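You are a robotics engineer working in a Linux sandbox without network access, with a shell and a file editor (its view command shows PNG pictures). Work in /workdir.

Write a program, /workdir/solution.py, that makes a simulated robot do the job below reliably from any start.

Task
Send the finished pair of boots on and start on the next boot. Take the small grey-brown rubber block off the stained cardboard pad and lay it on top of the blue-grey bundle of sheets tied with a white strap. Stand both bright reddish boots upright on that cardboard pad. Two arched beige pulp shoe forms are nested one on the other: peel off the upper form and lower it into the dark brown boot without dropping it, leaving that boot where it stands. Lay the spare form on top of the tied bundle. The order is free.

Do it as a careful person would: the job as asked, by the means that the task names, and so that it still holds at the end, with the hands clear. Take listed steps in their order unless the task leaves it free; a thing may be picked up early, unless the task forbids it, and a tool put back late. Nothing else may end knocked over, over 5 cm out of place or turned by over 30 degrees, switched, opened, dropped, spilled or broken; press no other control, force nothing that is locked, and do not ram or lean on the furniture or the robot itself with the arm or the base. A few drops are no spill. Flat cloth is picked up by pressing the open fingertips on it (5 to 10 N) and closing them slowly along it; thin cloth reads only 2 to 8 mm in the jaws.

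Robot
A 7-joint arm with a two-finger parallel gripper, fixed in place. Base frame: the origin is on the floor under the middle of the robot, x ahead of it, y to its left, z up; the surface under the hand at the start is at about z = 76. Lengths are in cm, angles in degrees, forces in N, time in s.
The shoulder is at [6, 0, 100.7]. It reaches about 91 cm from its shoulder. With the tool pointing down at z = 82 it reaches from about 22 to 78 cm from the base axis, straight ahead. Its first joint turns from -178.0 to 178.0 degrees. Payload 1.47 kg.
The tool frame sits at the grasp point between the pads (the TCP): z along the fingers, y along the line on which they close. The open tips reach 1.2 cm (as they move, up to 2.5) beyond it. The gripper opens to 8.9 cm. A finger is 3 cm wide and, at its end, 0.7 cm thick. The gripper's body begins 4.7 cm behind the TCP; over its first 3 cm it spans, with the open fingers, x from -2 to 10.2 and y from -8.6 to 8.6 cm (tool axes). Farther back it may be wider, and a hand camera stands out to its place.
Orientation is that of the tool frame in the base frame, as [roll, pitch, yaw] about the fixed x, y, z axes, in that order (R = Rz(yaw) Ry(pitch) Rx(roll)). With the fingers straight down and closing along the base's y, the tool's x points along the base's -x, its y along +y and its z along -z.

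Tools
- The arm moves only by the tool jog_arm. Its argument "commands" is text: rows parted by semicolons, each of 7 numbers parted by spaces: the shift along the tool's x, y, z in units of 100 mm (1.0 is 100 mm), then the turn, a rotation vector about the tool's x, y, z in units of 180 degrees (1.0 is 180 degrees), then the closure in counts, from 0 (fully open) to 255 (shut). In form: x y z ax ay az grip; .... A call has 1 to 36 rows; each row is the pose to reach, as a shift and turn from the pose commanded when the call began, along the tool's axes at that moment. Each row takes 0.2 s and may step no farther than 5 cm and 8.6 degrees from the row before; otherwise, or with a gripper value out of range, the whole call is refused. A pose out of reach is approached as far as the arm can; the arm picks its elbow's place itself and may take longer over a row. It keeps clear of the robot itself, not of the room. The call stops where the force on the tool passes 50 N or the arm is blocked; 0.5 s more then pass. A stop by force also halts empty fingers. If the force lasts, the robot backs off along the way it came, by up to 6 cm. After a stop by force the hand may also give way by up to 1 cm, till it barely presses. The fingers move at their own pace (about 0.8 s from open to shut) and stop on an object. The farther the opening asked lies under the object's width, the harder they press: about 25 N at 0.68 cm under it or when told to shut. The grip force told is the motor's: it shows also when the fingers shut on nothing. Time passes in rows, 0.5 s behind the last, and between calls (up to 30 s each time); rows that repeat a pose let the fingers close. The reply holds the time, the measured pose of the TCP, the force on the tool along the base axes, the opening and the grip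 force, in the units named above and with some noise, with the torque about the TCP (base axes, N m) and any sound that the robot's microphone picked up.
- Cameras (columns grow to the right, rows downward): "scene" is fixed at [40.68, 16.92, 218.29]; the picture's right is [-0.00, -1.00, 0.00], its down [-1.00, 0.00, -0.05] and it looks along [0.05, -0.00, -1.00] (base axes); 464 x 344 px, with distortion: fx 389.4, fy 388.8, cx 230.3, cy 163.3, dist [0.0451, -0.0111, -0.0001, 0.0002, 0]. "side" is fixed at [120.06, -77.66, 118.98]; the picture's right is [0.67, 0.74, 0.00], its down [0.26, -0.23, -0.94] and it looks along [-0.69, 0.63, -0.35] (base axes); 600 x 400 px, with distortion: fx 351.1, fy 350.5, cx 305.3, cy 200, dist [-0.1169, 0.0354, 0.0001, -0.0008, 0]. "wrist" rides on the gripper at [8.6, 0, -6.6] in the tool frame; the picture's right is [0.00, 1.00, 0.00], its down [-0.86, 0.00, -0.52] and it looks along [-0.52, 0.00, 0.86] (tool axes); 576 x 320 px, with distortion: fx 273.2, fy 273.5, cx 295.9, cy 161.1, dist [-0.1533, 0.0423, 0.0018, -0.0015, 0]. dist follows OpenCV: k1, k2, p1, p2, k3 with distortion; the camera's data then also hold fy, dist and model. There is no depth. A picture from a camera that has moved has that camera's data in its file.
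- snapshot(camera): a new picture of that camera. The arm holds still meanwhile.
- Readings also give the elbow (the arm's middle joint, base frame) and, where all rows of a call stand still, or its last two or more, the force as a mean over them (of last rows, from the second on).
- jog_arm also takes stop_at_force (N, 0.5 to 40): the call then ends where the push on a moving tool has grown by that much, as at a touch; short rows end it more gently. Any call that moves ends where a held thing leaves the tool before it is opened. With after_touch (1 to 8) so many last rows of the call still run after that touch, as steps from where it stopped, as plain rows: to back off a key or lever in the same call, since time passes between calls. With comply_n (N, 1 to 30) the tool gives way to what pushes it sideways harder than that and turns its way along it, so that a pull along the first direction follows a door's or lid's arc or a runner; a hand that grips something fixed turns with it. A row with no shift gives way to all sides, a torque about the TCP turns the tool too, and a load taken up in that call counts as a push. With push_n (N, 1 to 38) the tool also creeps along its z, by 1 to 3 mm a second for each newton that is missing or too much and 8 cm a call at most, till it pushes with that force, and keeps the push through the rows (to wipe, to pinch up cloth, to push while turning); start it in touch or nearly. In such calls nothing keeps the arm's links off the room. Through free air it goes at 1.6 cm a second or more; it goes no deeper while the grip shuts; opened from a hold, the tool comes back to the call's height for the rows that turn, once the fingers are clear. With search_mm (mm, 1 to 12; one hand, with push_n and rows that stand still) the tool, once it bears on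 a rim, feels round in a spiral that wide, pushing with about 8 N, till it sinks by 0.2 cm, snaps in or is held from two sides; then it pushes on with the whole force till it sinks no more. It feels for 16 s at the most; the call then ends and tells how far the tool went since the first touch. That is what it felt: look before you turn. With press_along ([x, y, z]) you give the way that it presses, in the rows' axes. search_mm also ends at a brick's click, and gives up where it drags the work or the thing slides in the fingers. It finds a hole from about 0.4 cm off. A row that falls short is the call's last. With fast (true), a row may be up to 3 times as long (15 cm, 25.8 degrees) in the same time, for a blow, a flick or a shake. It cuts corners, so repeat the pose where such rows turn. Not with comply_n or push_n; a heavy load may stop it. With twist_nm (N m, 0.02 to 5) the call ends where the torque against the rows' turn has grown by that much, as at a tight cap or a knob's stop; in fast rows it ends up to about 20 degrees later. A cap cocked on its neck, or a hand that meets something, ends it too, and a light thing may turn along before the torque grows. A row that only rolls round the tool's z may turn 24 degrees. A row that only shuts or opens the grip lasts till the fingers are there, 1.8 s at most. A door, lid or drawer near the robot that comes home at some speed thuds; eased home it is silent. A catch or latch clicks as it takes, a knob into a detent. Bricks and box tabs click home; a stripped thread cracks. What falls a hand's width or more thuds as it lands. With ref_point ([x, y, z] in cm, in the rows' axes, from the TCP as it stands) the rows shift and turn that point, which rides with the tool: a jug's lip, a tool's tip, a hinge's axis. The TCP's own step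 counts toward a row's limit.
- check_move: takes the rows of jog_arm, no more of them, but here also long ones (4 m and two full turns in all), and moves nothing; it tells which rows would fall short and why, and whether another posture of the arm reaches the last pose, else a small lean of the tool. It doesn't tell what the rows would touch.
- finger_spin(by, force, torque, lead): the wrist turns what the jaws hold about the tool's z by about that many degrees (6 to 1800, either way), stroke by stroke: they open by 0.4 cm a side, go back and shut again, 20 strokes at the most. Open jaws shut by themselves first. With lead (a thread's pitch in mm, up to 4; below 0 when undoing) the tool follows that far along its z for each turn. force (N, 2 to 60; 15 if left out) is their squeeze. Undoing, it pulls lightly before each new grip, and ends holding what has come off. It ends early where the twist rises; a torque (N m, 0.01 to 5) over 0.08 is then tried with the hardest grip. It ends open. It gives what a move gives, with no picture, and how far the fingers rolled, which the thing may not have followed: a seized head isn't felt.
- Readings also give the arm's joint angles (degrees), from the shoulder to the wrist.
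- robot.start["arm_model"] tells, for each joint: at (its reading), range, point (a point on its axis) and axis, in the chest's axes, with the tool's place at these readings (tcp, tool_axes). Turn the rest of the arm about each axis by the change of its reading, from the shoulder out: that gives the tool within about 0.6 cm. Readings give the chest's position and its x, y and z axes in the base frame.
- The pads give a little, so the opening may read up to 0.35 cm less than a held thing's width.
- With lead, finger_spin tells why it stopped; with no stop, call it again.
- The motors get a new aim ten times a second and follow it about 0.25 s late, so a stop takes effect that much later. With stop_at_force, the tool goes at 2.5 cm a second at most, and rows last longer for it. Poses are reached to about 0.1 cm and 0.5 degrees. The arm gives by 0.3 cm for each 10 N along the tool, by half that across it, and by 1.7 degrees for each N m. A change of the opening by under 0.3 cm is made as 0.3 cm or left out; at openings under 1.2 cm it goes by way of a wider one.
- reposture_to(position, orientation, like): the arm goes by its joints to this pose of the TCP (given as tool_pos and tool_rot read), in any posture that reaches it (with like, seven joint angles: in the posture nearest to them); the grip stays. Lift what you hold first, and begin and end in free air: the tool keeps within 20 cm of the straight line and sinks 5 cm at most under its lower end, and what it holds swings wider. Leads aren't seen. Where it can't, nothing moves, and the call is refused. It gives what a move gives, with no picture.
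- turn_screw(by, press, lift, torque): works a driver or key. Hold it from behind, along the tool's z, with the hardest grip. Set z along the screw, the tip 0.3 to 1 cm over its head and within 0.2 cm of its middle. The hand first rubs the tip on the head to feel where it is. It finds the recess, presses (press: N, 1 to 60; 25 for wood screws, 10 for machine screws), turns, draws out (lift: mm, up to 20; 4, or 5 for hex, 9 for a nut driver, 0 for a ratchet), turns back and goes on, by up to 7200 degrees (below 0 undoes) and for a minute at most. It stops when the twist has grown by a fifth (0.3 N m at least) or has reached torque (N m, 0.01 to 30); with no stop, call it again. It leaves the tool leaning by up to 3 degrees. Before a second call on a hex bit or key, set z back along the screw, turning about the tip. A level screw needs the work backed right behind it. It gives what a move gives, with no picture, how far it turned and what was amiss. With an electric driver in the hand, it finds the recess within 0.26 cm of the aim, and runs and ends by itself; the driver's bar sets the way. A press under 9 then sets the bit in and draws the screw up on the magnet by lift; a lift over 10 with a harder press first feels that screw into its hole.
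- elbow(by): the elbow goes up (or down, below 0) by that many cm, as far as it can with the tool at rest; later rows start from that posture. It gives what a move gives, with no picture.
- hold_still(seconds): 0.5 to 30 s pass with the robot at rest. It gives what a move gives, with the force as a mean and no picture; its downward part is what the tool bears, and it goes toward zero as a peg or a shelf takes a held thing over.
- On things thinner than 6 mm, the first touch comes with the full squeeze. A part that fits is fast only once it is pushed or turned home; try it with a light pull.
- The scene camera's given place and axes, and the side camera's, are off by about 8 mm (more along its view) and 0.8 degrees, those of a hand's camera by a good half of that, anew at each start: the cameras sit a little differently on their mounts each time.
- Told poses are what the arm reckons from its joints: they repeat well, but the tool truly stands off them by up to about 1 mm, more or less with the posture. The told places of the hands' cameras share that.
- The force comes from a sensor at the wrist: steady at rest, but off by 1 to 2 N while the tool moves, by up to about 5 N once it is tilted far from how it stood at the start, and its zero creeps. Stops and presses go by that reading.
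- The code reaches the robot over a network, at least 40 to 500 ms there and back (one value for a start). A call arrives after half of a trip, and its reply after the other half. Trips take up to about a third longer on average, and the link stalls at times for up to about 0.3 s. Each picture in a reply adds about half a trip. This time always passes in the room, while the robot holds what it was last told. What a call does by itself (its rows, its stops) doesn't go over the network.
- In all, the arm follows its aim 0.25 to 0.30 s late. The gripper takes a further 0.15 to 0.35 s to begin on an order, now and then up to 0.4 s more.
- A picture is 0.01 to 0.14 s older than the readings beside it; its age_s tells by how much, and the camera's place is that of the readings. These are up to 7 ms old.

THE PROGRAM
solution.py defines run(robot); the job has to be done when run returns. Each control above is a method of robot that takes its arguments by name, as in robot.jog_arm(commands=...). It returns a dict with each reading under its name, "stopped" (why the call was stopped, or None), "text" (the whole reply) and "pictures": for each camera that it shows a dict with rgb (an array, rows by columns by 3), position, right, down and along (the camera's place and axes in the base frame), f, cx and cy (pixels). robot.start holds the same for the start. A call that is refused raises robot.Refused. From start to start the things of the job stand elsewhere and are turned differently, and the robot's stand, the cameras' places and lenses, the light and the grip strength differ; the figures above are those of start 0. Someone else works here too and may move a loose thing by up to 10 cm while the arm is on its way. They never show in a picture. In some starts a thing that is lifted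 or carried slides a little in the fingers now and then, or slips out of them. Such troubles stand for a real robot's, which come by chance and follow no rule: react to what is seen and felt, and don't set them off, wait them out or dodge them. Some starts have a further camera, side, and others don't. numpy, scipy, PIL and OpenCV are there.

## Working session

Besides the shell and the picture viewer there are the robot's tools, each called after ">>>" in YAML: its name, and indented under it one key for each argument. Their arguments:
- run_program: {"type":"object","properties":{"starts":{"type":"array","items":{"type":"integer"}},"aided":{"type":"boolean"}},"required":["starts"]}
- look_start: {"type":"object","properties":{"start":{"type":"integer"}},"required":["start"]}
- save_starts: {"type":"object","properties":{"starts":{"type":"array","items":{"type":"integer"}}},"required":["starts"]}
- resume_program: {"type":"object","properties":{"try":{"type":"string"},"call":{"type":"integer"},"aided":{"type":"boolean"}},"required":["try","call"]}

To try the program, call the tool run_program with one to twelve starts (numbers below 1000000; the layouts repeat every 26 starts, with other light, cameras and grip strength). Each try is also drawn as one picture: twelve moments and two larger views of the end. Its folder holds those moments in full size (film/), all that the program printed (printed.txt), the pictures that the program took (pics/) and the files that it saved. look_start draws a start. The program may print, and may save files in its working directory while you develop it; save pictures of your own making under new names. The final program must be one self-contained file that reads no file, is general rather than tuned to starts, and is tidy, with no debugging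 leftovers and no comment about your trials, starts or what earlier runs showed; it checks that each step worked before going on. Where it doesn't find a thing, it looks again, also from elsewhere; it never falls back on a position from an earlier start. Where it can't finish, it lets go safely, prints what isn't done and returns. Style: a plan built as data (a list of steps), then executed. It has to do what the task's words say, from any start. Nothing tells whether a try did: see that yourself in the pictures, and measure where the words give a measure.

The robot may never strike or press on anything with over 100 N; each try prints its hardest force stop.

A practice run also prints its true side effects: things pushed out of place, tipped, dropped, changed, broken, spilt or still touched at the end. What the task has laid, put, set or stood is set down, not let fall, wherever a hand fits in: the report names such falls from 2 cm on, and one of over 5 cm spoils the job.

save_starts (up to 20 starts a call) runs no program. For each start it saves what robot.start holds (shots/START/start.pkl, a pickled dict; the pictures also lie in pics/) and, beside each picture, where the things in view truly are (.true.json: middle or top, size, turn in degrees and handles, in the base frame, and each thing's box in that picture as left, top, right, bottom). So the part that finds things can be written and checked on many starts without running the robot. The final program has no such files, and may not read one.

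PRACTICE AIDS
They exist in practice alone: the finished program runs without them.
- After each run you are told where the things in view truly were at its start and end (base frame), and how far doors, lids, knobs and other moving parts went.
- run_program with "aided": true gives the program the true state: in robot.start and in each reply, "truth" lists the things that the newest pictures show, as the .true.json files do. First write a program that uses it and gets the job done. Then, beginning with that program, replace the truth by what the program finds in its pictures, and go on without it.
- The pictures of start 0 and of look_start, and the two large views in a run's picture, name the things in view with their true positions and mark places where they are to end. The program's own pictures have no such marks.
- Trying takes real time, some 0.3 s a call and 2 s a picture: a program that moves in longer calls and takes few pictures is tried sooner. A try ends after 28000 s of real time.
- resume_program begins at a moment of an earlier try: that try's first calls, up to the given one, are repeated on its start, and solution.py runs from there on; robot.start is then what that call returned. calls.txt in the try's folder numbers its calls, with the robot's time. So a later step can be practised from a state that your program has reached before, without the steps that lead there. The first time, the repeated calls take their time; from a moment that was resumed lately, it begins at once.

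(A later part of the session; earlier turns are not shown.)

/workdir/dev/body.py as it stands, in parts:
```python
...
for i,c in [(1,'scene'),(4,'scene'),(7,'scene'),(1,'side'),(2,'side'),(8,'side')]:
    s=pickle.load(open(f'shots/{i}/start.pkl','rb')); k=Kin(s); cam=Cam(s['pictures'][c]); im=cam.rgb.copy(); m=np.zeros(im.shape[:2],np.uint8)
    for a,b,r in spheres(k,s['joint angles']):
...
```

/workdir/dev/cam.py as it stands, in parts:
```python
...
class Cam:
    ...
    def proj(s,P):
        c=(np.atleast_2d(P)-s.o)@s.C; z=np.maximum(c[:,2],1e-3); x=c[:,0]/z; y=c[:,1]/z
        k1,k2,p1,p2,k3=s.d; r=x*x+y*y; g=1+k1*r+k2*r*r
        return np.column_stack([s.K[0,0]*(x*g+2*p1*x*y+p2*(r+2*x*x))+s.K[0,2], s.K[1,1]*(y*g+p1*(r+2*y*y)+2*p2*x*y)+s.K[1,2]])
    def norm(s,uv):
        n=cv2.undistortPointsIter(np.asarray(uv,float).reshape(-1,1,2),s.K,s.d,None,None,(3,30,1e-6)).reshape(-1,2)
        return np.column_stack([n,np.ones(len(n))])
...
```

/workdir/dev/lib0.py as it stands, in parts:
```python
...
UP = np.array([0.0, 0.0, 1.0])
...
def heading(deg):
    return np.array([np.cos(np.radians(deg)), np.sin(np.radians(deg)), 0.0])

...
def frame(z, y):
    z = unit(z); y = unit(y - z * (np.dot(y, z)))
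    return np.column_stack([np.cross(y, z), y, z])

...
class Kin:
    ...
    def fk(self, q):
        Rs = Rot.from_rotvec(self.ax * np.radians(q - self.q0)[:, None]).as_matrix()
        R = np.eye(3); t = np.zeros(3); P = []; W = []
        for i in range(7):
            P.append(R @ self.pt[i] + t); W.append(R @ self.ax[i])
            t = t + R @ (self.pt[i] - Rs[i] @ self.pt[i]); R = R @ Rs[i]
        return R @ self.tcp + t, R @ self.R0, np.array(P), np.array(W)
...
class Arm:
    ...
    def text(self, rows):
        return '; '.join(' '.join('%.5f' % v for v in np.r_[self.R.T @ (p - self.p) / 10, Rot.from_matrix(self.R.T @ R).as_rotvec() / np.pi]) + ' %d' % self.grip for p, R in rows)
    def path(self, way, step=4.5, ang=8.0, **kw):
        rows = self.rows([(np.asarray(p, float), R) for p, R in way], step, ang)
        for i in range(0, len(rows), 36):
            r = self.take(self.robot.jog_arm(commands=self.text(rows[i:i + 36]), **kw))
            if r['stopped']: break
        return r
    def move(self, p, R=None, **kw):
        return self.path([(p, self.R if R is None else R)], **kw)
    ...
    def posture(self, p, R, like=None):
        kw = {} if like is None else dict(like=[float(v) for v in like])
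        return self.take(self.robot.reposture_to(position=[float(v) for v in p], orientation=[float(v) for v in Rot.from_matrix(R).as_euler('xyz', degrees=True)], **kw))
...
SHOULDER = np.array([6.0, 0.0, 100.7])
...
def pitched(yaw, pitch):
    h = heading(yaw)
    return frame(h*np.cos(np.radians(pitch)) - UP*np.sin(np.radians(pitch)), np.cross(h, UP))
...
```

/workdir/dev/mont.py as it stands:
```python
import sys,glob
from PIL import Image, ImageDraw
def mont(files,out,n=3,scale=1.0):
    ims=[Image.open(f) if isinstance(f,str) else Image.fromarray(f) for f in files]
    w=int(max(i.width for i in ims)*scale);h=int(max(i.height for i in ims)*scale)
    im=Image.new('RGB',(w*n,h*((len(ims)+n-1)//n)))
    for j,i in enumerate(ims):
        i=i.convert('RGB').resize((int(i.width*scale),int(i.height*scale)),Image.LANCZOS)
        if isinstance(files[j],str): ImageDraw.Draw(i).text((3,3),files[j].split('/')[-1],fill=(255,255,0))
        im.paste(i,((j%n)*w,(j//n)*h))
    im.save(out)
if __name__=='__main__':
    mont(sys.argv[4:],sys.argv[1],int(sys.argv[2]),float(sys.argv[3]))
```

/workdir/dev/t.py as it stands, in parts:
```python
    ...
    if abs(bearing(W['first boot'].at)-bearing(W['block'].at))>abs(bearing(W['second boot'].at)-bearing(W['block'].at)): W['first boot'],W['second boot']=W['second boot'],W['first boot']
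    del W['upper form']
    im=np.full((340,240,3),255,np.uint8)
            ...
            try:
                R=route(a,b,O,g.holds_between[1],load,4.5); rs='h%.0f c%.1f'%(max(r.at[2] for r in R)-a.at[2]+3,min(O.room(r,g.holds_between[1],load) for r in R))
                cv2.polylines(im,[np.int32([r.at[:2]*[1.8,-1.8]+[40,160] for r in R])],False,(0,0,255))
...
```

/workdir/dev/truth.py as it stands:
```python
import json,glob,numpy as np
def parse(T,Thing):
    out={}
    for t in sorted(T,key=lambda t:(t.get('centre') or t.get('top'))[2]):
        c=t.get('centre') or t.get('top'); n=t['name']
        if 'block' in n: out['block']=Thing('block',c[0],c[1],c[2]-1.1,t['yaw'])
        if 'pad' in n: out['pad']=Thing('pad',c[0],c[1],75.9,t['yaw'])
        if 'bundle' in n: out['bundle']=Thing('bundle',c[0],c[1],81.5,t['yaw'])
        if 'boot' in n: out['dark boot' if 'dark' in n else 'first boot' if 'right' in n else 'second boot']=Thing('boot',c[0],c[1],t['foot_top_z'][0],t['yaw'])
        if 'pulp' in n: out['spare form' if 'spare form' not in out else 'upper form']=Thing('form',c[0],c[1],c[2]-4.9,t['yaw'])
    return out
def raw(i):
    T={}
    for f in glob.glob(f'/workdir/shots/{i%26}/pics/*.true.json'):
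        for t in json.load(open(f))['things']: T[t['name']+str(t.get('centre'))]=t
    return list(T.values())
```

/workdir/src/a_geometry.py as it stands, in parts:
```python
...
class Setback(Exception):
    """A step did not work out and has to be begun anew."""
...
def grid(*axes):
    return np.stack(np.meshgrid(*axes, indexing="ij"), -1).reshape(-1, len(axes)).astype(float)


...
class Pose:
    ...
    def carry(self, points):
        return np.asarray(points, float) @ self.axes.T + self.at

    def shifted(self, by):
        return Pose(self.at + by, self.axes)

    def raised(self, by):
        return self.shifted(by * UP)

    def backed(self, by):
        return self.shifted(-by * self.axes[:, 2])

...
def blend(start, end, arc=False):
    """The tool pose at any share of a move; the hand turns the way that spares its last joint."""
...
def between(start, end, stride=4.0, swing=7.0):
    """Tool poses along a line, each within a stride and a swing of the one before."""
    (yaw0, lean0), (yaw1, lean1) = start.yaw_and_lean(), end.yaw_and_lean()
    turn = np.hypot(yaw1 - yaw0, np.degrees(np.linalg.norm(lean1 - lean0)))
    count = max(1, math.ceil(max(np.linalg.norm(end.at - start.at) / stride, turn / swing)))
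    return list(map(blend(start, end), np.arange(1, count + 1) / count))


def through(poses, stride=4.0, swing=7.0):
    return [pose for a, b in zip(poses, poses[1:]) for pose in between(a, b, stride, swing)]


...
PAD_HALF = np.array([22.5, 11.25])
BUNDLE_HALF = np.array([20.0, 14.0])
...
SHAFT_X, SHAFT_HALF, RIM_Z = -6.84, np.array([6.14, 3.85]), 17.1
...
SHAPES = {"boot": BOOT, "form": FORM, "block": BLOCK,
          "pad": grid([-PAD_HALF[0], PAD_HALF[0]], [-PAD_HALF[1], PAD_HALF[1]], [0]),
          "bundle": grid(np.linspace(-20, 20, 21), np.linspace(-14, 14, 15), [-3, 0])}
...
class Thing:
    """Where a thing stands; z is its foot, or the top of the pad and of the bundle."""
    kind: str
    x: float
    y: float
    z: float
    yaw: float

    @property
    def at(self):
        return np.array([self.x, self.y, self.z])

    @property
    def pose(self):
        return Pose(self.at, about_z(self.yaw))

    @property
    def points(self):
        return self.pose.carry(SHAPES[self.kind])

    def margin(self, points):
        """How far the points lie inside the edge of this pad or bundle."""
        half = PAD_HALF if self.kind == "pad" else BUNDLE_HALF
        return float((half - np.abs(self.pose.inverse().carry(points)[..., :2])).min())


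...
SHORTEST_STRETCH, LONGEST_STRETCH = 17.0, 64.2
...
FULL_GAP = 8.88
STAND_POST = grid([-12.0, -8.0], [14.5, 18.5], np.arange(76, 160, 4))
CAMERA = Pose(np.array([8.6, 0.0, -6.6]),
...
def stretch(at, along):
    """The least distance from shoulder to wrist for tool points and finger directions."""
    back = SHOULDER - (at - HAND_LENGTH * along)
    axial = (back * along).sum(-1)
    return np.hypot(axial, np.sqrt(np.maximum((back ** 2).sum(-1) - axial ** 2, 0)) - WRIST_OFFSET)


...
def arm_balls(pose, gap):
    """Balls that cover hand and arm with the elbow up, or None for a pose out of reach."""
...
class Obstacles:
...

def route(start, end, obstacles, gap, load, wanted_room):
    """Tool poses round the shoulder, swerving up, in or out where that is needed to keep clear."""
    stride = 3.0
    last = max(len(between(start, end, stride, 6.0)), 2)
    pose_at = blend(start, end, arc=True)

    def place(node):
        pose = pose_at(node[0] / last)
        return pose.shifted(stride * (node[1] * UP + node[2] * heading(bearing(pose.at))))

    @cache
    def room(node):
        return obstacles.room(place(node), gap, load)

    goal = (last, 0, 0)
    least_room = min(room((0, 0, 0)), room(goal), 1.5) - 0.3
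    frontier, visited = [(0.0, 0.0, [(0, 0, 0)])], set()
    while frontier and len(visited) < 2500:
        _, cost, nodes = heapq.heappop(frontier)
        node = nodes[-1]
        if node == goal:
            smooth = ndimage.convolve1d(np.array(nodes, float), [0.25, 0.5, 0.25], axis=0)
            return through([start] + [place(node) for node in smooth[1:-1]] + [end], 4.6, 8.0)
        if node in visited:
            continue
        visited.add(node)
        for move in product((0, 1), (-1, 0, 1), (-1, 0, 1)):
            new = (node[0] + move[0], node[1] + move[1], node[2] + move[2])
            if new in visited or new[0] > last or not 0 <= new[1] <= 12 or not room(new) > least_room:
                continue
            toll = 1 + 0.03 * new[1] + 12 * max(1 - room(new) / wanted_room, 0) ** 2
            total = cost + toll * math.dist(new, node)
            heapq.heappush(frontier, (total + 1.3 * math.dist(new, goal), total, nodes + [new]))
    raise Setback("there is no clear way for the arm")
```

```bash
cd /workdir && sed -i "s/del W\['upper form'\]/W.pop('upper form',None)/" dev/t.py && python3 dev/t.py
```

```text
 0 | blo m9.4 p70 h11 c3.0 | fir m1.5 p90 h12 c0.6 | sec m1.8 p90 h3 c2.6 | spa m6.0 p60 h14 c3.0  gap 2.4 1.3s
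 1 | blo m9.3 p75 h11 c3.0 | fir m1.5 p90 h12 c1.3 | sec m1.8 p90 h3 c2.6 | spa m5.8 p60 h13 c3.0  gap 2.4 1.3s
 2 | blo m8.5 p75 h11 c3.0 | sec m1.5 p90 h6 c2.5 | fir m1.8 p90 h3 c2.6 | spa m6.2 p60 h11 c3.0  gap 2.4 1.2s
 3 | blo m9.3 p90 h11 c3.0 | fir m0.9 p90 h9 c2.2 | sec m1.8 p90 h3 c4.1 | spa m6.2 p60 h16 c3.0  gap 3.9 1.0s
 4 | blo m8.5 p85 h11 c3.0 | fir m1.3 p90 h9 c1.3 | sec m1.5 p90 h24 c3.3 | spa m5.8 p60 h16 c3.0  gap 3.1 1.6s
 5 | fir m1.3 p78 h6 c2.2 | blo m8.1 p55 h23 c3.0 | sec m0.9 p66 h3 c2.8 | spa m6.0 p90 h11 c3.0  gap 2.6 1.3s
 6 | fir m-1.9 p78 h6 c1.8 | sec m-0.8 p78 h6 c3.4 | blo m9.3 p45 h24 c3.0 | spa m6.0 p90 h24 c3.0  gap 3.2 1.2s
 7 | blo m8.1 p65 h11 c3.0 | fir m-0.8 p78 h12 c0.9 | sec m0.9 p56 h3 c1.9 | spa m6.0 p90 h14 c3.0  gap 1.6 1.0s
 8 | blo m9.3 p70 h11 c3.0 | fir m1.3 p90 h3 c1.6 | sec m1.5 p90 h3 c3.3 | spa m6.0 p75 h14 c3.0  gap 3.1 1.1s
 9 | blo m9.3 p75 h11 c3.0 | fir m-1.4 p78 h3 c1.8 | sec m1.8 p56 h3 c4.6 | spa m6.0 p90 h11 c3.0  gap 5.9 0.5s
10 | blo m8.1 p40 h16 c2.4 | sec m1.8 p66 h6 c1.7 | fir m1.5 p90 h24 c2.1 | spa m6.0 p75 h14 c3.0  gap 2.4 1.7s
11 | fir m1.8 p78 h6 c1.7 | blo m8.5 p40 h21 c3.0 | sec m1.3 p78 h3 c2.1 | spa m6.0 p90 h14 c3.0  gap 1.9 1.2s
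12 | blo m9.4 p65 h11 c3.0 | fir m1.5 p78 h9 c1.6 | sec m1.8 p78 h3 c2.6 | spa m6.0 p90 h11 c3.0  gap 2.4 1.1s
13 | fir m-0.8 p66 h6 c2.3 | sec m-1.9 p66 NOROUTE | blo m8.1 p40 h23 c3.0 | spa m6.2 p60 h13 c3.0  gap 2.3 2.2s
14 | blo m9.3 p60 h11 c3.0 | sec m1.5 p66 h6 c2.4 | fir m-1.0 p90 h3 c4.0 | spa m6.0 p90 h11 c3.0  gap 3.9 1.3s
15 | blo m8.1 p60 h11 c3.0 | fir m1.5 p78 h12 c1.0 | sec m1.8 p78 h3 c2.6 | spa m6.0 p90 h14 c3.0  gap 2.4 1.3s
16 | blo m8.5 p55 h11 c3.0 | fir m1.5 p78 h9 c1.3 | sec m0.9 p78 h3 c1.9 | spa m6.0 p75 h14 c3.0  gap 1.7 1.5s
17 | blo m8.1 p90 h11 c3.0 | fir m1.5 p90 h9 c2.2 | sec m1.8 p90 h3 c2.6 | spa m6.2 p60 h11 c3.0  gap 2.4 1.1s
18 | blo m8.5 p85 h11 c3.0 | fir m0.9 p78 h6 c1.9 | sec m1.8 p66 h3 c3.4 | spa m6.2 p90 h14 c3.0  gap 3.2 1.1s
19 | blo m8.1 p75 h11 c3.0 | fir m1.8 p78 h6 c1.2 | sec m1.5 p78 h3 c2.1 | spa m6.0 p90 h14 c3.0  gap 1.9 1.2s
20 | fir m1.8 p78 h12 c1.7 | blo m9.3 p55 h13 c3.0 | sec m1.3 p78 h3 c2.6 | spa m6.0 p90 h11 c3.0  gap 2.4 1.4s
21 | blo m9.3 p60 h11 c3.0 | sec m0.1 p66 h9 c1.7 | spa m8.2 p75 h14 c1.6 STUCK gap 8.0 1.5s
22 | blo m9.3 p90 h11 c3.0 | fir m1.3 p78 h9 c1.1 | sec m1.5 p90 h24 c3.1 | spa m5.6 p60 h25 c3.0  gap 3.1 2.1s
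23 | sec m-1.4 p90 h6 c1.8 | fir m-1.9 p90 h24 c2.9 | blo m9.3 p50 h18 c3.0 | spa m6.0 p60 h16 c3.0  gap 2.7 2.2s
24 | blo m8.5 p65 h11 c3.0 | fir m-2.1 p66 h9 c1.4 | sec m-1.4 p78 h24 c2.8 | spa m6.2 p75 h13 c3.0  gap 3.3 1.3s
25 | blo m9.3 p80 h11 c3.0 | fir m-1.4 p78 h12 c0.7 | sec m-1.9 p78 h6 c3.1 | spa m6.0 p90 h14 c3.0  gap 2.9 1.0s
```

View /workdir/dev/m.png

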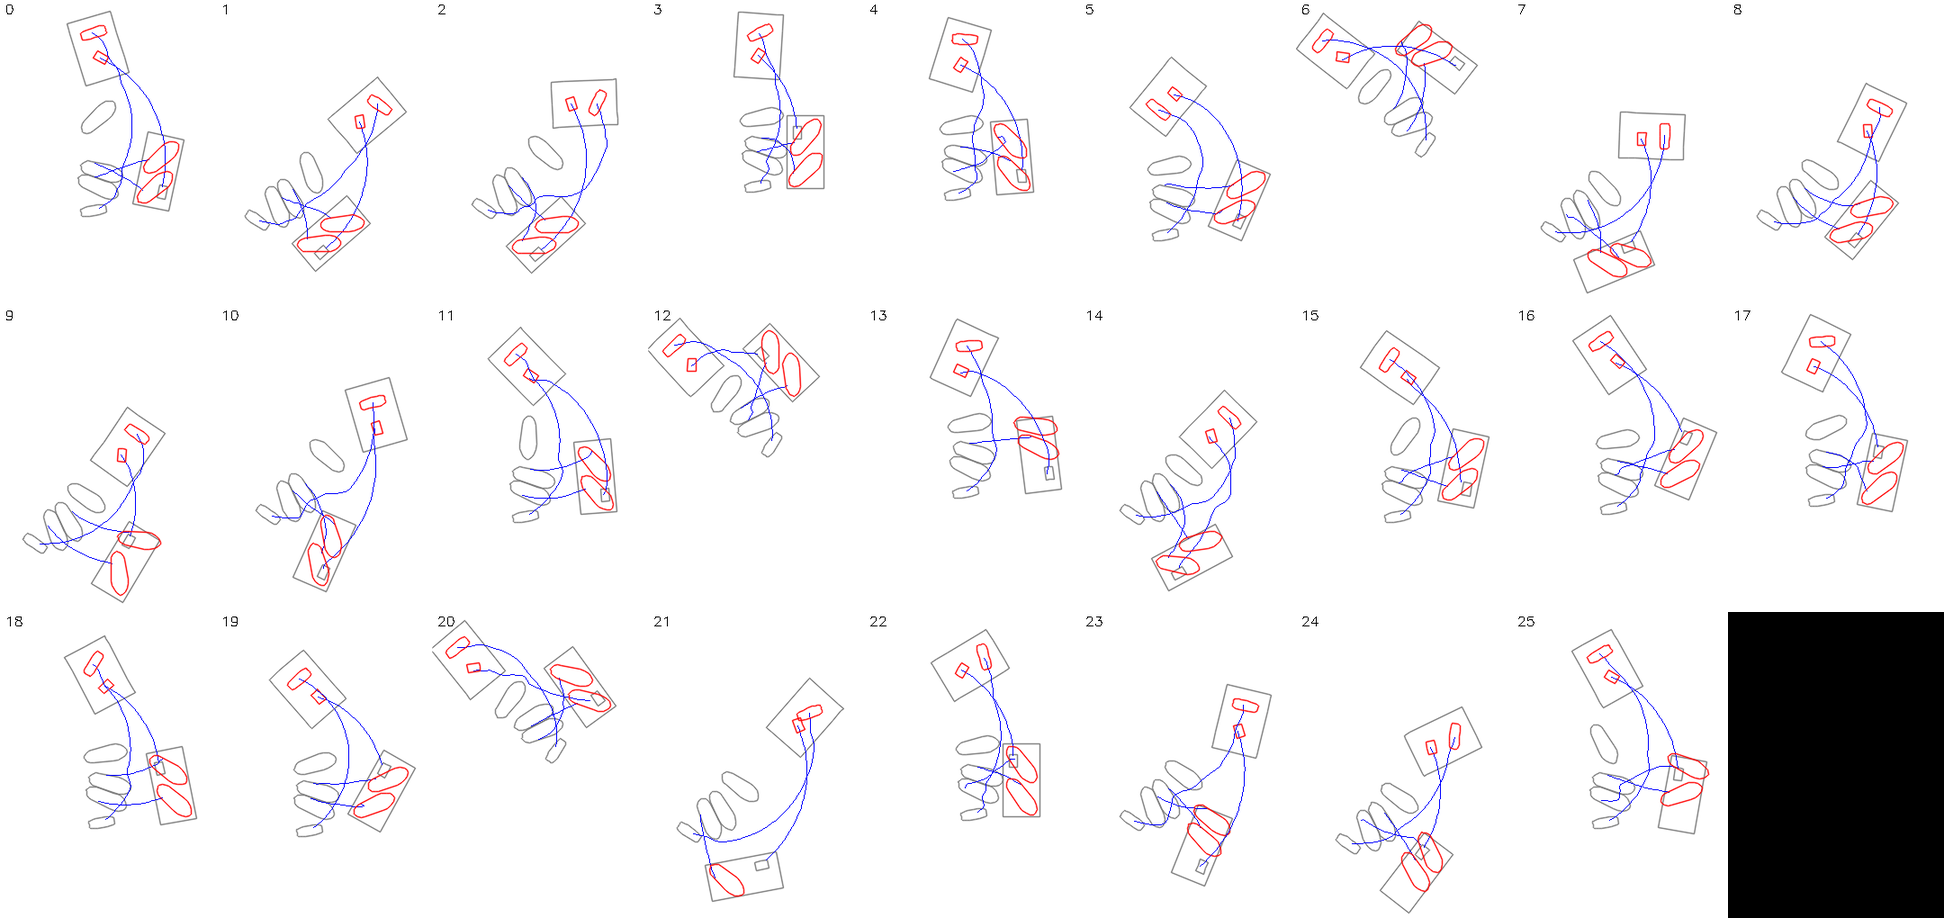

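```bash
cd /workdir && cat > dev/e12.py <<'E'
def run(robot):
    a = Arm(robot)
    def st(tag):
        r=a.last; P=a.kin.fk(a.q)[2]
        print(tag,r['tool_pos'],r['joint angles'],r['elbow'],'span %.1f'%np.linalg.norm(P[5]-SHOULDER),r['stopped'] or '')
    for az in (-30,-46,-62,-76):
        a.posture(SHOULDER+heading(az)*50+UP*10,pitched(az,60),like=[az,-30,0,110,0,60,0])
        a.move(SHOULDER+heading(az)*44-UP*9); st('az%d'%az)
        rows=[(SHOULDER+heading(az)*r-UP*9,a.R) for r in range(43,29,-1)]
        t=robot.check_move(commands=a.text(rows))['text']; print(t[:420])
E
cat dev/lib0.py dev/e12.py > solution.py
```

```text
(no output)
```

>>> run_program:
  starts: [12]
  aided: true

```text
start 12: the program ran to its end; ended at 18 s after 12 calls; force stops 0; side effects: none; picture: runs/018_start12/film.png
truly, at the start (base frame, cm): crepe rubber block middle [48.1, 59.2, 77.0], turned -47.0 degrees; tied sheet bundle top [0.7, 57.0, 81.5], turned -47.0 degrees; reddish right boot middle [45.7, 15.6, 85.8], turned 22.0 degrees; stained cardboard pad middle [59.9, 53.8, 75.7], turned -47.0 degrees; reddish left boot middle [40.6, 23.8, 85.9], turned 29.0 degrees; pulp shoe form middle [54.3, 3.3, 81.3], turned 55.0 degrees; dark right boot middle [26.0, 34.6, 85.8], turned 55.0 degrees; pulp shoe form middle [54.3, 3.3, 80.9], turned 55.0 degrees
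truly, at the end (base frame, cm): crepe rubber block middle [48.1, 59.2, 77.0], turned -47.0 degrees; tied sheet bundle top [0.7, 57.0, 81.5], turned -47.0 degrees; reddish right boot middle [45.7, 15.6, 85.8], turned 22.0 degrees; stained cardboard pad middle [59.9, 53.8, 75.7], turned -47.0 degrees; reddish left boot middle [40.6, 23.8, 85.9], turned 29.0 degrees; pulp shoe form middle [54.3, 3.3, 81.3], turned 55.0 degrees; dark right boot middle [26.0, 34.6, 85.8], turned 55.0 degrees
az-30 [44.1, -21.93, 91.71] [-18.5, -16.5, -13.6, 155.4, -14.0, 10.8, 10.3] [2.4, -0.09, 130.2] span 26.6 
every row is in reach
az-46 [36.6, -31.68, 91.85] [-34.2, -16.5, -14.0, 155.2, -12.9, 11.0, 9.3] [2.4, 0.92, 130.19] span 26.7 
every row is in reach
az-62 [26.74, -38.89, 91.78] [-71.5, -16.2, 11.3, 155.2, 10.6, 10.8, -7.8] [6.0, 3.41, 130.29] span 26.7 
every row is in reach
az-76 [16.65, -42.69, 91.62] [-85.2, -16.1, 10.9, 155.4, 10.1, 10.6, -7.3] [6.71, 3.19, 130.31] span 26.6 
every row is in reach
```

```bash
cd /workdir && cat > dev/e12.py <<'E'
def run(robot):
    a = Arm(robot)
    def st(tag):
        r=a.last; P=a.kin.fk(a.q)[2]
        print(tag,np.round(r['joint angles']).astype(int),r['elbow'],'post %.1f'%np.hypot(r['elbow'][0]+10,r['elbow'][1]-16.5),r['stopped'] or '')
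    for az in (-30,-46,-62):
        a.posture(SHOULDER+heading(az)*50+UP*10,pitched(az,60),like=[az,-30,0,110,0,60,0])
        for r in (40,36,34,32,30):
            a.move(SHOULDER+heading(az)*r-UP*9,step=1); st('az%d r%d'%(az,r))
        a.move(a.p-a.R[:,2]*5,step=1); st('back')
E
cat dev/lib0.py dev/e12.py > solution.py
```

```text
(no output)
```

>>> run_program:
  starts: [12]
  aided: true

```text
start 12: the program ran to its end; ended at 45 s after 21 calls; force stops 0; side effects: none; picture: runs/019_start12/film.png
truly, at the start (base frame, cm): crepe rubber block middle [48.1, 59.2, 77.0], turned -47.0 degrees; tied sheet bundle top [0.7, 57.0, 81.5], turned -47.0 degrees; reddish right boot middle [45.7, 15.6, 85.8], turned 22.0 degrees; stained cardboard pad middle [59.9, 53.8, 75.7], turned -47.0 degrees; reddish left boot middle [40.6, 23.8, 85.9], turned 29.0 degrees; pulp shoe form middle [54.3, 3.3, 81.3], turned 55.0 degrees; dark right boot middle [26.0, 34.6, 85.8], turned 55.0 degrees; pulp shoe form middle [54.3, 3.3, 80.9], turned 55.0 degrees
truly, at the end (base frame, cm): crepe rubber block middle [48.1, 59.2, 77.0], turned -47.0 degrees; tied sheet bundle top [0.7, 57.0, 81.5], turned -47.0 degrees; reddish right boot middle [45.7, 15.6, 85.8], turned 22.0 degrees; stained cardboard pad middle [59.9, 53.8, 75.7], turned -47.0 degrees; reddish left boot middle [40.6, 23.8, 85.9], turned 29.0 degrees; pulp shoe form middle [54.3, 3.3, 81.3], turned 55.0 degrees; dark right boot middle [26.0, 34.6, 85.8], turned 55.0 degrees
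az-30 r40 [-21 -25 -12 162 -16  13  12] [-1.7, 1.71, 129.4] post 17.0 
az-30 r36 [-22 -36 -11 170 -17  17  12] [-6.59, 4.1, 127.39] post 12.9 
az-30 r34 [-23 -43 -11 173 -18  20  12] [-9.19, 5.39, 125.81] post 11.1 
az-30 r32 [-24 -50 -11 176 -17  24  11] [-11.99, 6.8, 123.4] post 9.9 
az-30 r30 [-24 -59 -11 179 -17  30  11] [-14.92, 8.08, 120.3] post 9.8 
back [-22 -74  -9 177 -14  48  10] [-19.1, 9.22, 113.82] post 11.7 
az-46 r40 [-37 -25 -12 163 -15  13  10] [-1.0, 3.9, 129.4] post 15.5 
az-46 r36 [-39 -36 -11 170 -16  17  11] [-4.91, 7.49, 127.41] post 10.3 
az-46 r34 [-39 -43 -11 173 -16  20  10] [-7.09, 9.39, 125.72] post 7.7 
az-46 r32 [-40 -50 -11 176 -16  24  10] [-9.29, 11.5, 123.48] post 5.1 
az-46 r30 [-40 -59 -11 180 -16  29  10] [-11.69, 13.68, 120.39] post 3.3 
back [-37 -74 -10 177 -15  48  10] [-15.79, 15.49, 113.69] post 5.9 
az-62 r40 [-69 -26  10 163  13  12  -9] [3.99, 7.71, 129.41] post 16.5 
az-62 r36 [-69 -36  11 170  16  16 -11] [2.19, 12.59, 127.39] post 12.8 
az-62 r34 [-76 -44  21 172  32  22 -21] [3.81, 16.61, 125.31] post 13.8 
az-62 r32 [-83 -54  31 174  46  31 -30] [6.19, 21.09, 121.7] post 16.8 
az-62 r30 [-81 -62  30 177  44  36 -28] [5.02, 23.81, 118.48] post 16.7 
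back [-84 -77  24 175  36  54 -25] [5.51, 27.6, 111.7] post 19.1
```

```bash
cd /workdir && ls runs/019_start12/film | head -30; python3 - <<'E'
import sys; sys.path.insert(0,'dev')
from mont import mont; import pickle
from cam import *
ims=[]
for i in range(26):
    s=pickle.load(open(f'shots/{i}/start.pkl','rb'))
    cam=Cam(s['pictures']['scene']); g=np.stack(np.meshgrid(np.linspace(40,-40,200),np.linspace(25,-35,150)),-1)
    P=np.dstack([g[...,1],g[...,0],np.full(g.shape[:2],75)]).reshape(-1,3)
    im=cv2.remap(cam.rgb,cam.proj(P).reshape(150,200,2).astype('f'),None,1); cv2.putText(im,str(i),(5,15),0,.5,(255,255,0)); cv2.circle(im,(59,87),8,(255,0,255)); ims.append(im)
mont(ims,'dev/m.png',7,1.1)
E
```

```text
00_0s.png
01_9s.png
02_9s.png
03_14s.png
04_23s.png
05_23s.png
06_28s.png
07_28s.png
08_37s.png
09_43s.png
10_43s.png
11_45s.png
```

View /workdir/dev/m.png

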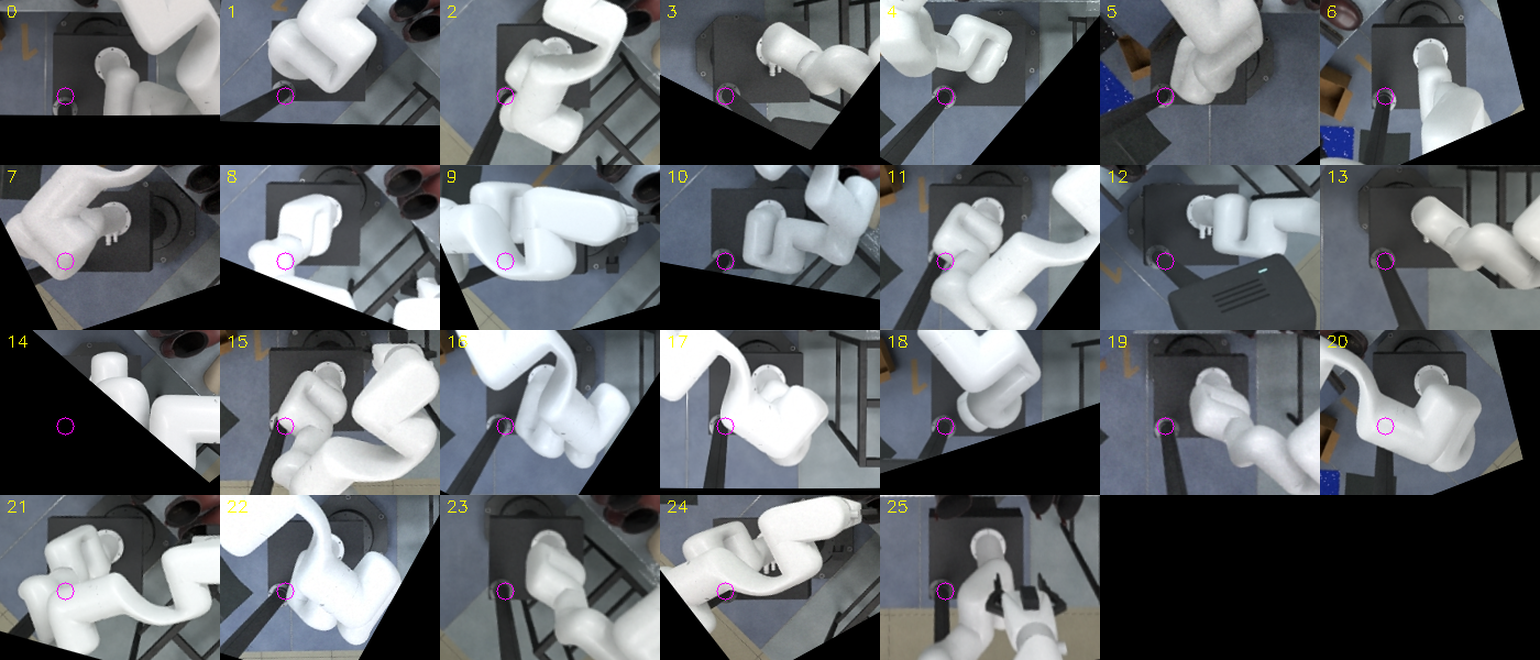

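View /workdir/runs/019_start12/film.png

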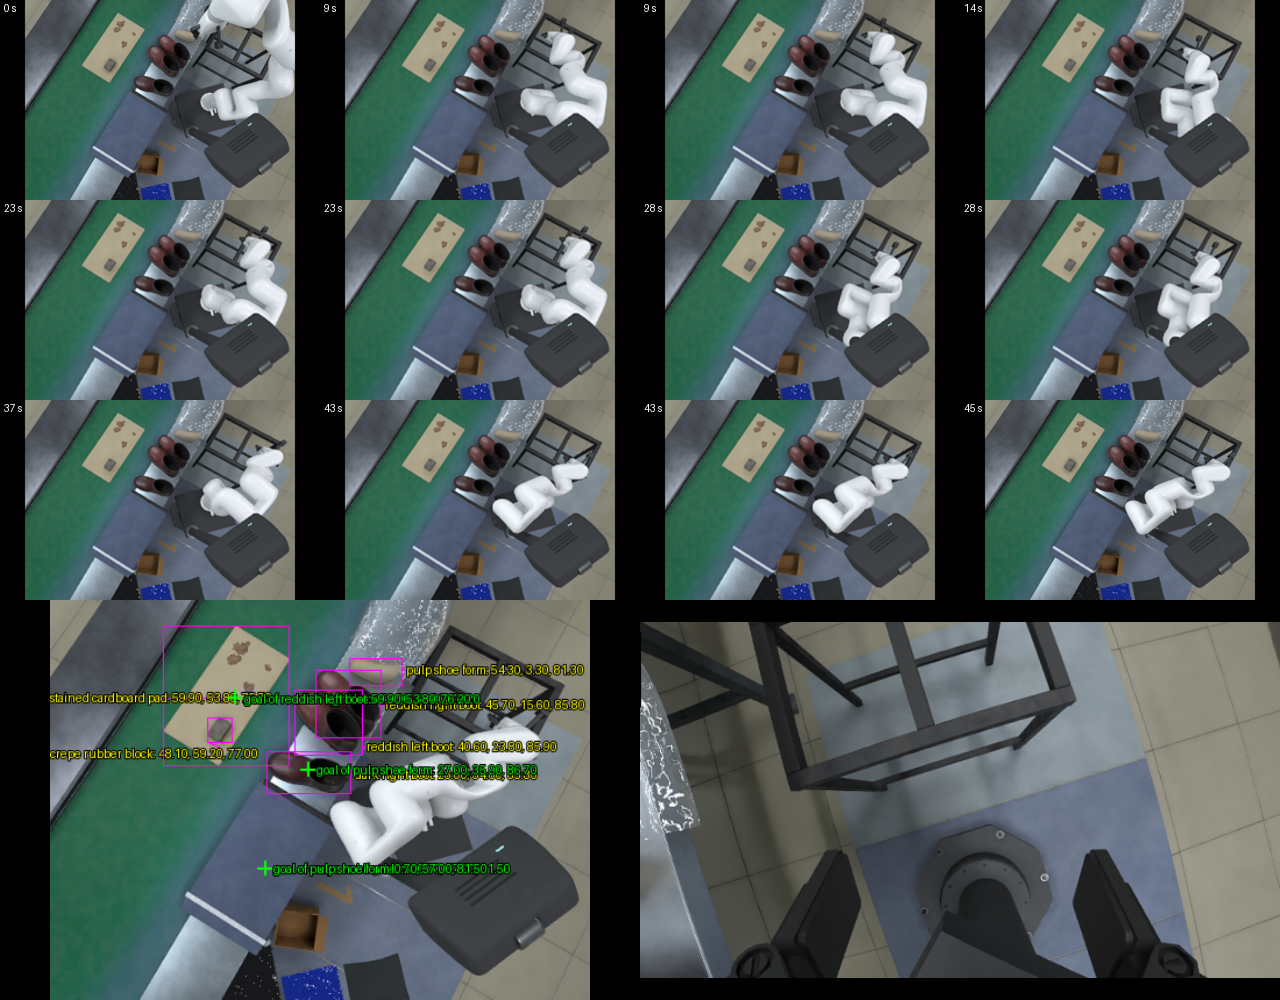

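```bash
cd /workdir && python3 - <<'E'
s=open('src/a_geometry.py').read()
s=s.replace('grid([-12.0, -8.0], [14.5, 18.5], np.arange(76, 160, 4))','grid([-11.0, -9.0], [15.5, 17.5], np.arange(76, 160, 3))')
a=s.index('def route')
s=s[:a]+'''def route(start, end, obstacles, gap, load, wanted_room):
    """Tool poses round the shoulder, swerving up or aside where that is needed to keep clear."""
    stride = 3.0
    last = max(len(between(start, end, stride, 6.0)), 2)
    pose_at = blend(start, end, arc=True)

    def place(node):
        return pose_at(node[0] / last).shifted(stride * np.array(node[1:]))

    @cache
    def room(node):
        return obstacles.room(place(node), gap, load)

    first, goal = (0, 0, 0, 0), (last, 0, 0, 0)
    moves = [move for move in product((0, 1), *[(-1, 0, 1)] * 3) if 0 < np.abs(move).sum() <= 2]
    least_room = min(room(first), room(goal), 1.5) - 0.3
    frontier, visited = [(0.0, 0.0, [first])], set()
    while frontier and len(visited) < 3000:
        _, cost, nodes = heapq.heappop(frontier)
        node = nodes[-1]
        if node == goal:
            smooth = ndimage.convolve1d(np.array(nodes, float), [0.2, 0.6, 0.2], axis=0)
            return through([start] + [place(node) for node in smooth[1:-1]] + [end], 4.6, 8.0)
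        if node in visited:
            continue
        visited.add(node)
        for move in moves:
            new = tuple(a + b for a, b in zip(node, move))
            if new in visited or new[0] > last or new[3] < 0 or not room(new) > least_room:
                continue
            toll = 1 + 0.05 * new[3] + 12 * max(1 - room(new) / wanted_room, 0) ** 2
            total = cost + toll * math.dist(new, node)
            heapq.heappush(frontier, (total + 1.7 * math.dist(new, goal), total, nodes + [new]))
    raise Setback("there is no clear way for the arm")
'''
open('src/a_geometry.py','w').write(s)
E
cat > src/d_choice.py <<'E'


# ---------------------------------------------------------------- choosing grips and places

PAIR = ("first boot", "second boot")
STANDOFF = 9.0
HOVER = 3.0
LEAST_ROOM = 1.0
MOST_OVERHANG = 2.4


class Blocked(Setback):
    """A step cannot be done as things stand; another one may clear the way."""


@dataclass(frozen=True, eq=False)
class Grip:
    """A way to hold a thing; the poses are those of the tool in the thing's frame."""
    pose: Pose
    standoff: Pose
    opening: float
    holding_gaps: tuple
    cost: float
    gentle: bool = False


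def fingertips_at(point, yaw, pitch, overreach):
    return Pose(np.array(point, float), pitched(yaw, pitch)).backed(overreach)


def block_grip(yaw, pitch, short):
    tips = UP * (0.4 + 1.5 * np.cos(np.radians(pitch))) - short * heading(yaw)
    cost = (90 - pitch) / 100 + short / 4
    if yaw % 180:
        pose = fingertips_at(tips, yaw, pitch, 1.6)
        return Grip(pose, pose.backed(STANDOFF), FULL_GAP, (7.1, 8.2), cost + 0.3)
    pose = fingertips_at(tips, yaw, pitch, 2.2)
    return Grip(pose, pose.backed(STANDOFF), 8.0, (4.5, 5.6), cost)


def shaft_grip(side, yaw, pitch):
    """A pinch of a side wall of the shaft, leaning toward the toe or the heel for reach."""
    lean = np.cos(np.radians(pitch))
    tips = np.array([SHAFT_X, side * 3.75, 13.1 + 1.4 * lean]) + 3.2 * lean * heading(yaw)
    pose = fingertips_at(tips, yaw, pitch, 2.45)
    return Grip(pose, pose.raised(STANDOFF), 3.0, (0.15, 1.4), 1.5 * lean ** 2)


def tongue_grip(pitch):
    """A grip high on the tongue, where it misses the form underneath."""
    pose = fingertips_at((-6.8, 0, 6.9), 0, pitch, 2.1)
    return Grip(pose, pose.backed(STANDOFF), 7.2, (4.5, 5.6), abs(pitch - 62) / 50, gentle=True)


def arch_grip(yaw, pitch):
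    pose = fingertips_at((-1.0, 0, 2.4), yaw, pitch, 2.1)
    return Grip(pose, pose.backed(STANDOFF + 2), FULL_GAP, (4.8, 6.8), (90 - pitch) / 25, gentle=True)


BLOCK_GRIPS = [block_grip(*way) for way in product((0, 90, 180, 270), range(90, 25, -5), (0.0, 0.8))]
SHAFT_GRIPS = [shaft_grip(*way) for way in product((-1, 1), (0, 180), (90, 80, 72, 64, 56))]
TONGUE_GRIPS = [tongue_grip(pitch) for pitch in (62, 72, 52)]
ARCH_GRIPS = [arch_grip(*way) for way in product((0, 180), (90, 75))]


def apart_from(world, *names):
    return [thing for name, thing in world.items() if name not in names]


def rests_on(thing, support):
    return support.margin(thing.points) > (-MOST_OVERHANG - 0.8 if thing.kind == "boot" else 1.0)


def usable(grips, thing, others):
    """The grips that the arm can get to, the cheapest first; tight ones cost more."""
    obstacles = Obstacles(others)
    rooms = [min(obstacles.room(thing.pose @ grip.pose, grip.opening),
                 obstacles.room(thing.pose @ grip.standoff, FULL_GAP)) for grip in grips]
    return sorted((replace(grip, cost=grip.cost + max(2.5 - room, 0))
                   for grip, room in zip(grips, rooms) if room > LEAST_ROOM), key=lambda grip: grip.cost)


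def flat(points):
    """Points seen from above, as complex numbers."""
    return points[..., 0] + 1j * points[..., 1]


class Places:
    """All the ways in which a kind of thing can be stood on the pad or the bundle."""

    def __init__(self, kind, support):
        self.kind, self.support = kind, support
        spacing, self.enough = (1.0, 1.5) if kind == "boot" else (2.0, 7.0)
        self.outline = flat(cv2.convexHull(SHAPES[kind][:, :2].astype(np.float32))[:, 0])
        local = grid(np.arange(-18, 18.1, spacing), np.arange(-6, 6.1, spacing), np.arange(0, 360, 7.5 * spacing))
        edge = flat(local)[:, None] + np.exp(1j * np.radians(local[:, 2:])) * self.outline
        margins = np.minimum(support.half[0] - np.abs(edge.real), support.half[1] - np.abs(edge.imag)).min(1)
        fits = margins > (-MOST_OVERHANG if kind == "boot" else 2.5)
        self.margins, self.yaws = margins[fits], support.yaw + local[fits, 2]
        self.middles = flat(support.pose.carry(local[fits] * [1, 1, 0]))
        self.turns = np.exp(1j * np.radians(self.yaws))

    def thing(self, i):
        return Thing(self.kind, self.middles[i].real, self.middles[i].imag, self.support.z, self.yaws[i])

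    def spread(self, points):
        return self.middles[:, None] + self.turns[:, None] * points

    def gaps_to(self, points):
        edge = self.spread(np.r_[self.outline, self.outline / 2])
        distances = cKDTree(points[:, :2]).query(np.dstack([edge.real, edge.imag]), distance_upper_bound=8.0)[0]
        return distances.min(1).clip(max=8.0)

    def costs_of(self, grip):
        """What it costs to hold the thing by this grip at each place; inf out of reach."""
        tool, along = self.spread(flat(grip.pose.at))[:, 0], self.turns * flat(grip.pose.axes[:, 2])
        level = np.ones(len(tool))
        span = stretch(np.column_stack([tool.real, tool.imag, level * (self.support.z + grip.pose.at[2] + HOVER)]),
                       np.column_stack([along.real, along.imag, level * grip.pose.axes[2, 2]]))
        twist = np.abs(np.angle(self.turns * flat(grip.pose.axes[:, 0]) / (tool - flat(SHOULDER)), deg=True))
        return np.where((span < LONGEST_STRETCH - 1.5) & (twist < 110), grip.cost + twist / 150, np.inf)

    def worth(self, thing, grips):
        costs = np.min([self.costs_of(grip) for grip in grips], 0)
        return self.margins.clip(max=self.enough) - costs - (np.abs(self.middles - flat(thing.at)) / 50) ** 2 / self.enough

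    def left_to_partner(self, partner_worth):
        """For each place of one boot, the worth of the best place that remains for the other."""
        others = np.flatnonzero(np.isfinite(partner_worth))
        others = others[::len(others) // 800 + 1]
        spine, radii = self.spread(np.array([-9.0, -4.5, 0.0, 4.5, 8.7])), (4.2, 4.4, 4.9, 5.2, 4.7)
        gaps = np.full((len(spine), len(others)), np.inf)
        for i, j in product(range(len(radii)), repeat=2):
            gaps = np.minimum(gaps, np.abs(spine[:, i, None] - spine[others, j]) - radii[i] - radii[j])
        return np.where(gaps > 1.5, partner_worth[others] + 0.6 * gaps.clip(max=3.0), -20.0).max(1, initial=-20.0)


def lane_to_block(world):
    """Points that fill the space which the hand will need to fetch the block."""
    block = world["block"]
    points = [block.points]
    for grip in usable(BLOCK_GRIPS, block, apart_from(world, "block", *PAIR))[:1]:
        balls = np.vstack([arm_balls(block.pose @ pose, FULL_GAP) for pose in (grip.pose, grip.standoff)])
        points += [balls[:, :3] + share * (balls[:, 3:] + 0.5) * heading(yaw)
                   for yaw, share in product(range(0, 360, 30), (0.5, 1))]
    return np.vstack(points)


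def choose_move(world, name, support_name, grips):
    """The grip and the place that put a thing well inside the support's edge, clear of the rest."""
    thing, support = world[name], world[support_name]
    grips = usable(grips, thing, apart_from(world, name))
    if not grips:
        raise Blocked(f"the hand cannot get at the {name}")
    places = Places(thing.kind, support)
    gaps = places.gaps_to(np.vstack([other.points for other in apart_from(world, name, support_name, "pad")]))
    scores = places.worth(thing, grips) + 0.6 * gaps.clip(max=places.enough + 1.5)
    free = gaps > LEAST_ROOM
    if name in PAIR:
        off_lane = np.full(len(gaps), True)
        if support.margin(world["block"].at) > -5:
            off_lane = places.gaps_to(lane_to_block(world)) > LEAST_ROOM
        free &= off_lane
        partner = world[PAIR[1 - PAIR.index(name)]]
        if not rests_on(partner, support):
            worth = places.worth(partner, usable(SHAFT_GRIPS, partner, apart_from(world, *PAIR)) or grips)
            block_goes_next = bool(usable(BLOCK_GRIPS, world["block"], apart_from(world, "block", name)))
            scores += places.left_to_partner(np.where(off_lane | block_goes_next, worth, -np.inf))

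    obstacles = Obstacles(apart_from(world, name, support_name))
    costs = np.array([places.costs_of(grip) for grip in grips])
    for i in [i for i in np.argsort(-scores) if free[i] and np.isfinite(scores[i])][:300]:
        place = places.thing(i)
        for grip in [grips[k] for k in np.argsort(costs[:, i]) if np.isfinite(costs[k, i])]:
            if all(obstacles.room(place.pose @ pose, grip.opening) > LEAST_ROOM
                   for pose in (grip.pose, grip.pose.raised(HOVER), grip.standoff)):
                return grip, place
    raise Blocked(f"there is no place for the {name} on the {support_name}")
E
python3 - <<'E'
s=open('/workdir/src/a_geometry.py').read()
s=s.replace('''    def margin(self, points):
        """How far the points lie inside the edge of this pad or bundle."""
        half = PAD_HALF if self.kind == "pad" else BUNDLE_HALF
        return float((half - np.abs''','''    @property
    def half(self):
        return SHAPES[self.kind][:, :2].max(0)

    def margin(self, points):
        """How far the points lie inside the edge of this pad or bundle."""
        return float((self.half - np.abs''')
open('/workdir/src/a_geometry.py','w').write(s)
E
sed -i 's/holds_between/holding_gaps/g' dev/t.py; python3 dev/t.py
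```

```text
 0 | blo m7.4 p70 h11 c3.0 | fir m1.3 p90 h3 c3.3 | sec m1.5 p90 h3 c3.3 | spa m6.0 p75 h11 c3.0  gap 3.1 1.6s
 1 | blo m7.3 p75 h11 c3.0 | fir m1.5 p90 h3 c3.1 | sec m1.3 p90 h6 c3.3 | spa m6.2 p75 h11 c3.0  gap 3.1 1.5s
 2 | blo m7.6 p75 h11 c3.0 | fir m1.8 p90 h6 c2.3 | sec m0.9 p90 h3 c3.2 | spa m6.4 p75 h13 c3.0  gap 3.1 1.5s
 3 | blo m7.3 p90 h11 c3.0 | fir m1.5 p80 h6 c3.5 | sec m1.3 p90 h3 c3.3 | spa m8.8 p75 h22 c1.6  gap 3.1 3.0s
 4 | blo m7.6 p85 h11 c3.0 | fir m1.8 p90 h6 c3.3 | sec m0.9 p90 h3 c3.6 | spa m6.2 p75 h14 c3.0  gap 3.5 1.7s
 5 | fir m1.3 p72 h3 c2.9 | blo m8.1 p55 h11 c3.0 | sec m1.8 p56 h3 c2.6 | spa m6.0 p90 h11 c3.0  gap 2.4 1.8s
 6 | fir m-1.9 p72 h3 c2.1 | sec m-0.8 p80 h6 c3.0 | blo m7.3 p45 h24 c3.0 | spa m6.2 p90 h24 c3.0  gap 3.2 3.2s
 7 | blo m8.1 p65 h11 c3.0 | fir m1.0 p64 h3 c1.9 | sec m0.9 p64 h9 c3.3 | spa m6.0 p90 h14 c3.0  gap 3.1 1.6s
 8 | blo m7.3 p70 h11 c3.0 | fir m0.9 p90 h3 c2.1 | sec m1.8 p90 h3 c3.4 | spa m6.2 p75 h14 c3.0  gap 3.2 1.6s
 9 | blo m7.8 p75 h11 c3.0 | fir m0.1 p64 h3 c1.8 | sec m1.8 p56 h3 c4.6 | spa m6.0 p90 h11 c3.0  gap 4.5 1.3s
10 | blo m7.4 p40 h14 c2.9 | fir m1.5 p90 h9 c2.4 | sec m0.9 p64 h3 c1.7 | spa m6.0 p75 h14 c3.0  gap 3.1 1.7s
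11 | fir m1.5 p80 h9 c3.2 | blo m7.6 p40 h18 c3.0 | sec m1.3 p80 h3 c3.3 | spa m6.0 p90 h14 c3.0  gap 3.1 1.8s
12 | blo m7.4 p65 h11 c3.0 | fir m1.3 p80 h3 c2.4 | sec m1.5 p72 h3 c3.3 | spa m6.2 p90 h14 c3.0  gap 3.1 1.4s
13 | fir m-1.9 p72 h3 c1.9 | sec m-1.4 p72 h3 c3.7 | blo m7.6 p40 h14 c3.0 | spa m7.0 p75 h14 c3.0  gap 3.7 1.8s
14 | blo m7.4 p60 h11 c3.0 | fir m-2.0 p90 h6 c2.4 | sec m0.1 p64 h3 c3.1 | spa m6.2 p90 h11 c3.0  gap 3.0 1.4s
15 | blo m7.4 p60 h11 c3.0 | fir m1.3 p80 h3 c3.6 | sec m1.5 p80 h3 c3.3 | spa m6.0 p90 h14 c3.0  gap 3.1 1.5s
16 | blo m7.6 p55 h11 c3.0 | fir m1.5 p80 h3 c3.1 | sec m1.3 p64 h3 c3.3 | spa m6.2 p75 h14 c3.0  gap 3.1 1.5s
17 | blo m7.4 p90 h11 c3.0 | fir m1.0 p90 h3 c3.9 | sec m1.8 p90 h6 c3.4 | spa m7.0 p75 h11 c3.0  gap 3.2 1.4s
18 | blo m7.6 p85 h11 c3.0 | fir m1.5 p72 h3 c2.8 | sec m1.3 p64 h3 c3.3 | spa m6.2 p90 h14 c3.0  gap 3.1 1.4s
19 | blo m7.4 p75 h11 c3.0 | fir m1.8 p80 h3 c2.7 | sec m1.0 p72 h3 c3.0 | spa m6.2 p90 h14 c3.0  gap 2.8 1.4s
20 | fir m1.8 p72 h12 c3.1 | blo m7.4 p55 h11 c3.0 | sec m1.0 p80 h3 c3.4 | spa m6.2 p90 h11 c3.0  gap 3.2 1.6s
21 | blo m7.3 p60 h11 c3.0 | fir m-1.4 p80 h3 c2.8 | sec m0.1 p64 h3 c3.3 | spa m7.0 p75 h11 c1.8  gap 3.6 1.8s
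22 | blo m7.3 p90 h11 c3.0 | fir m1.8 p80 h6 c3.0 | sec m0.9 p90 h3 c3.6 | spa m6.2 p75 h16 c3.0  gap 3.5 1.6s
23 | fir m1.5 p90 h9 c2.4 | blo m7.3 p50 h15 c3.0 | sec m1.0 p80 h3 c3.4 | spa m3.0 p75 h14 c3.0  gap 3.2 1.8s
24 | blo m7.6 p65 h11 c3.0 | fir m0.1 p56 h3 c1.8 | sec m1.8 p56 h3 c3.2 | spa m6.0 p75 h13 c3.0  gap 3.0 1.2s
25 | blo m7.3 p80 h11 c3.0 | fir m0.9 p64 h3 c3.2 | sec m0.1 p64 h3 c3.8 | spa m6.0 p90 h14 c3.0  gap 3.7 1.5s
```

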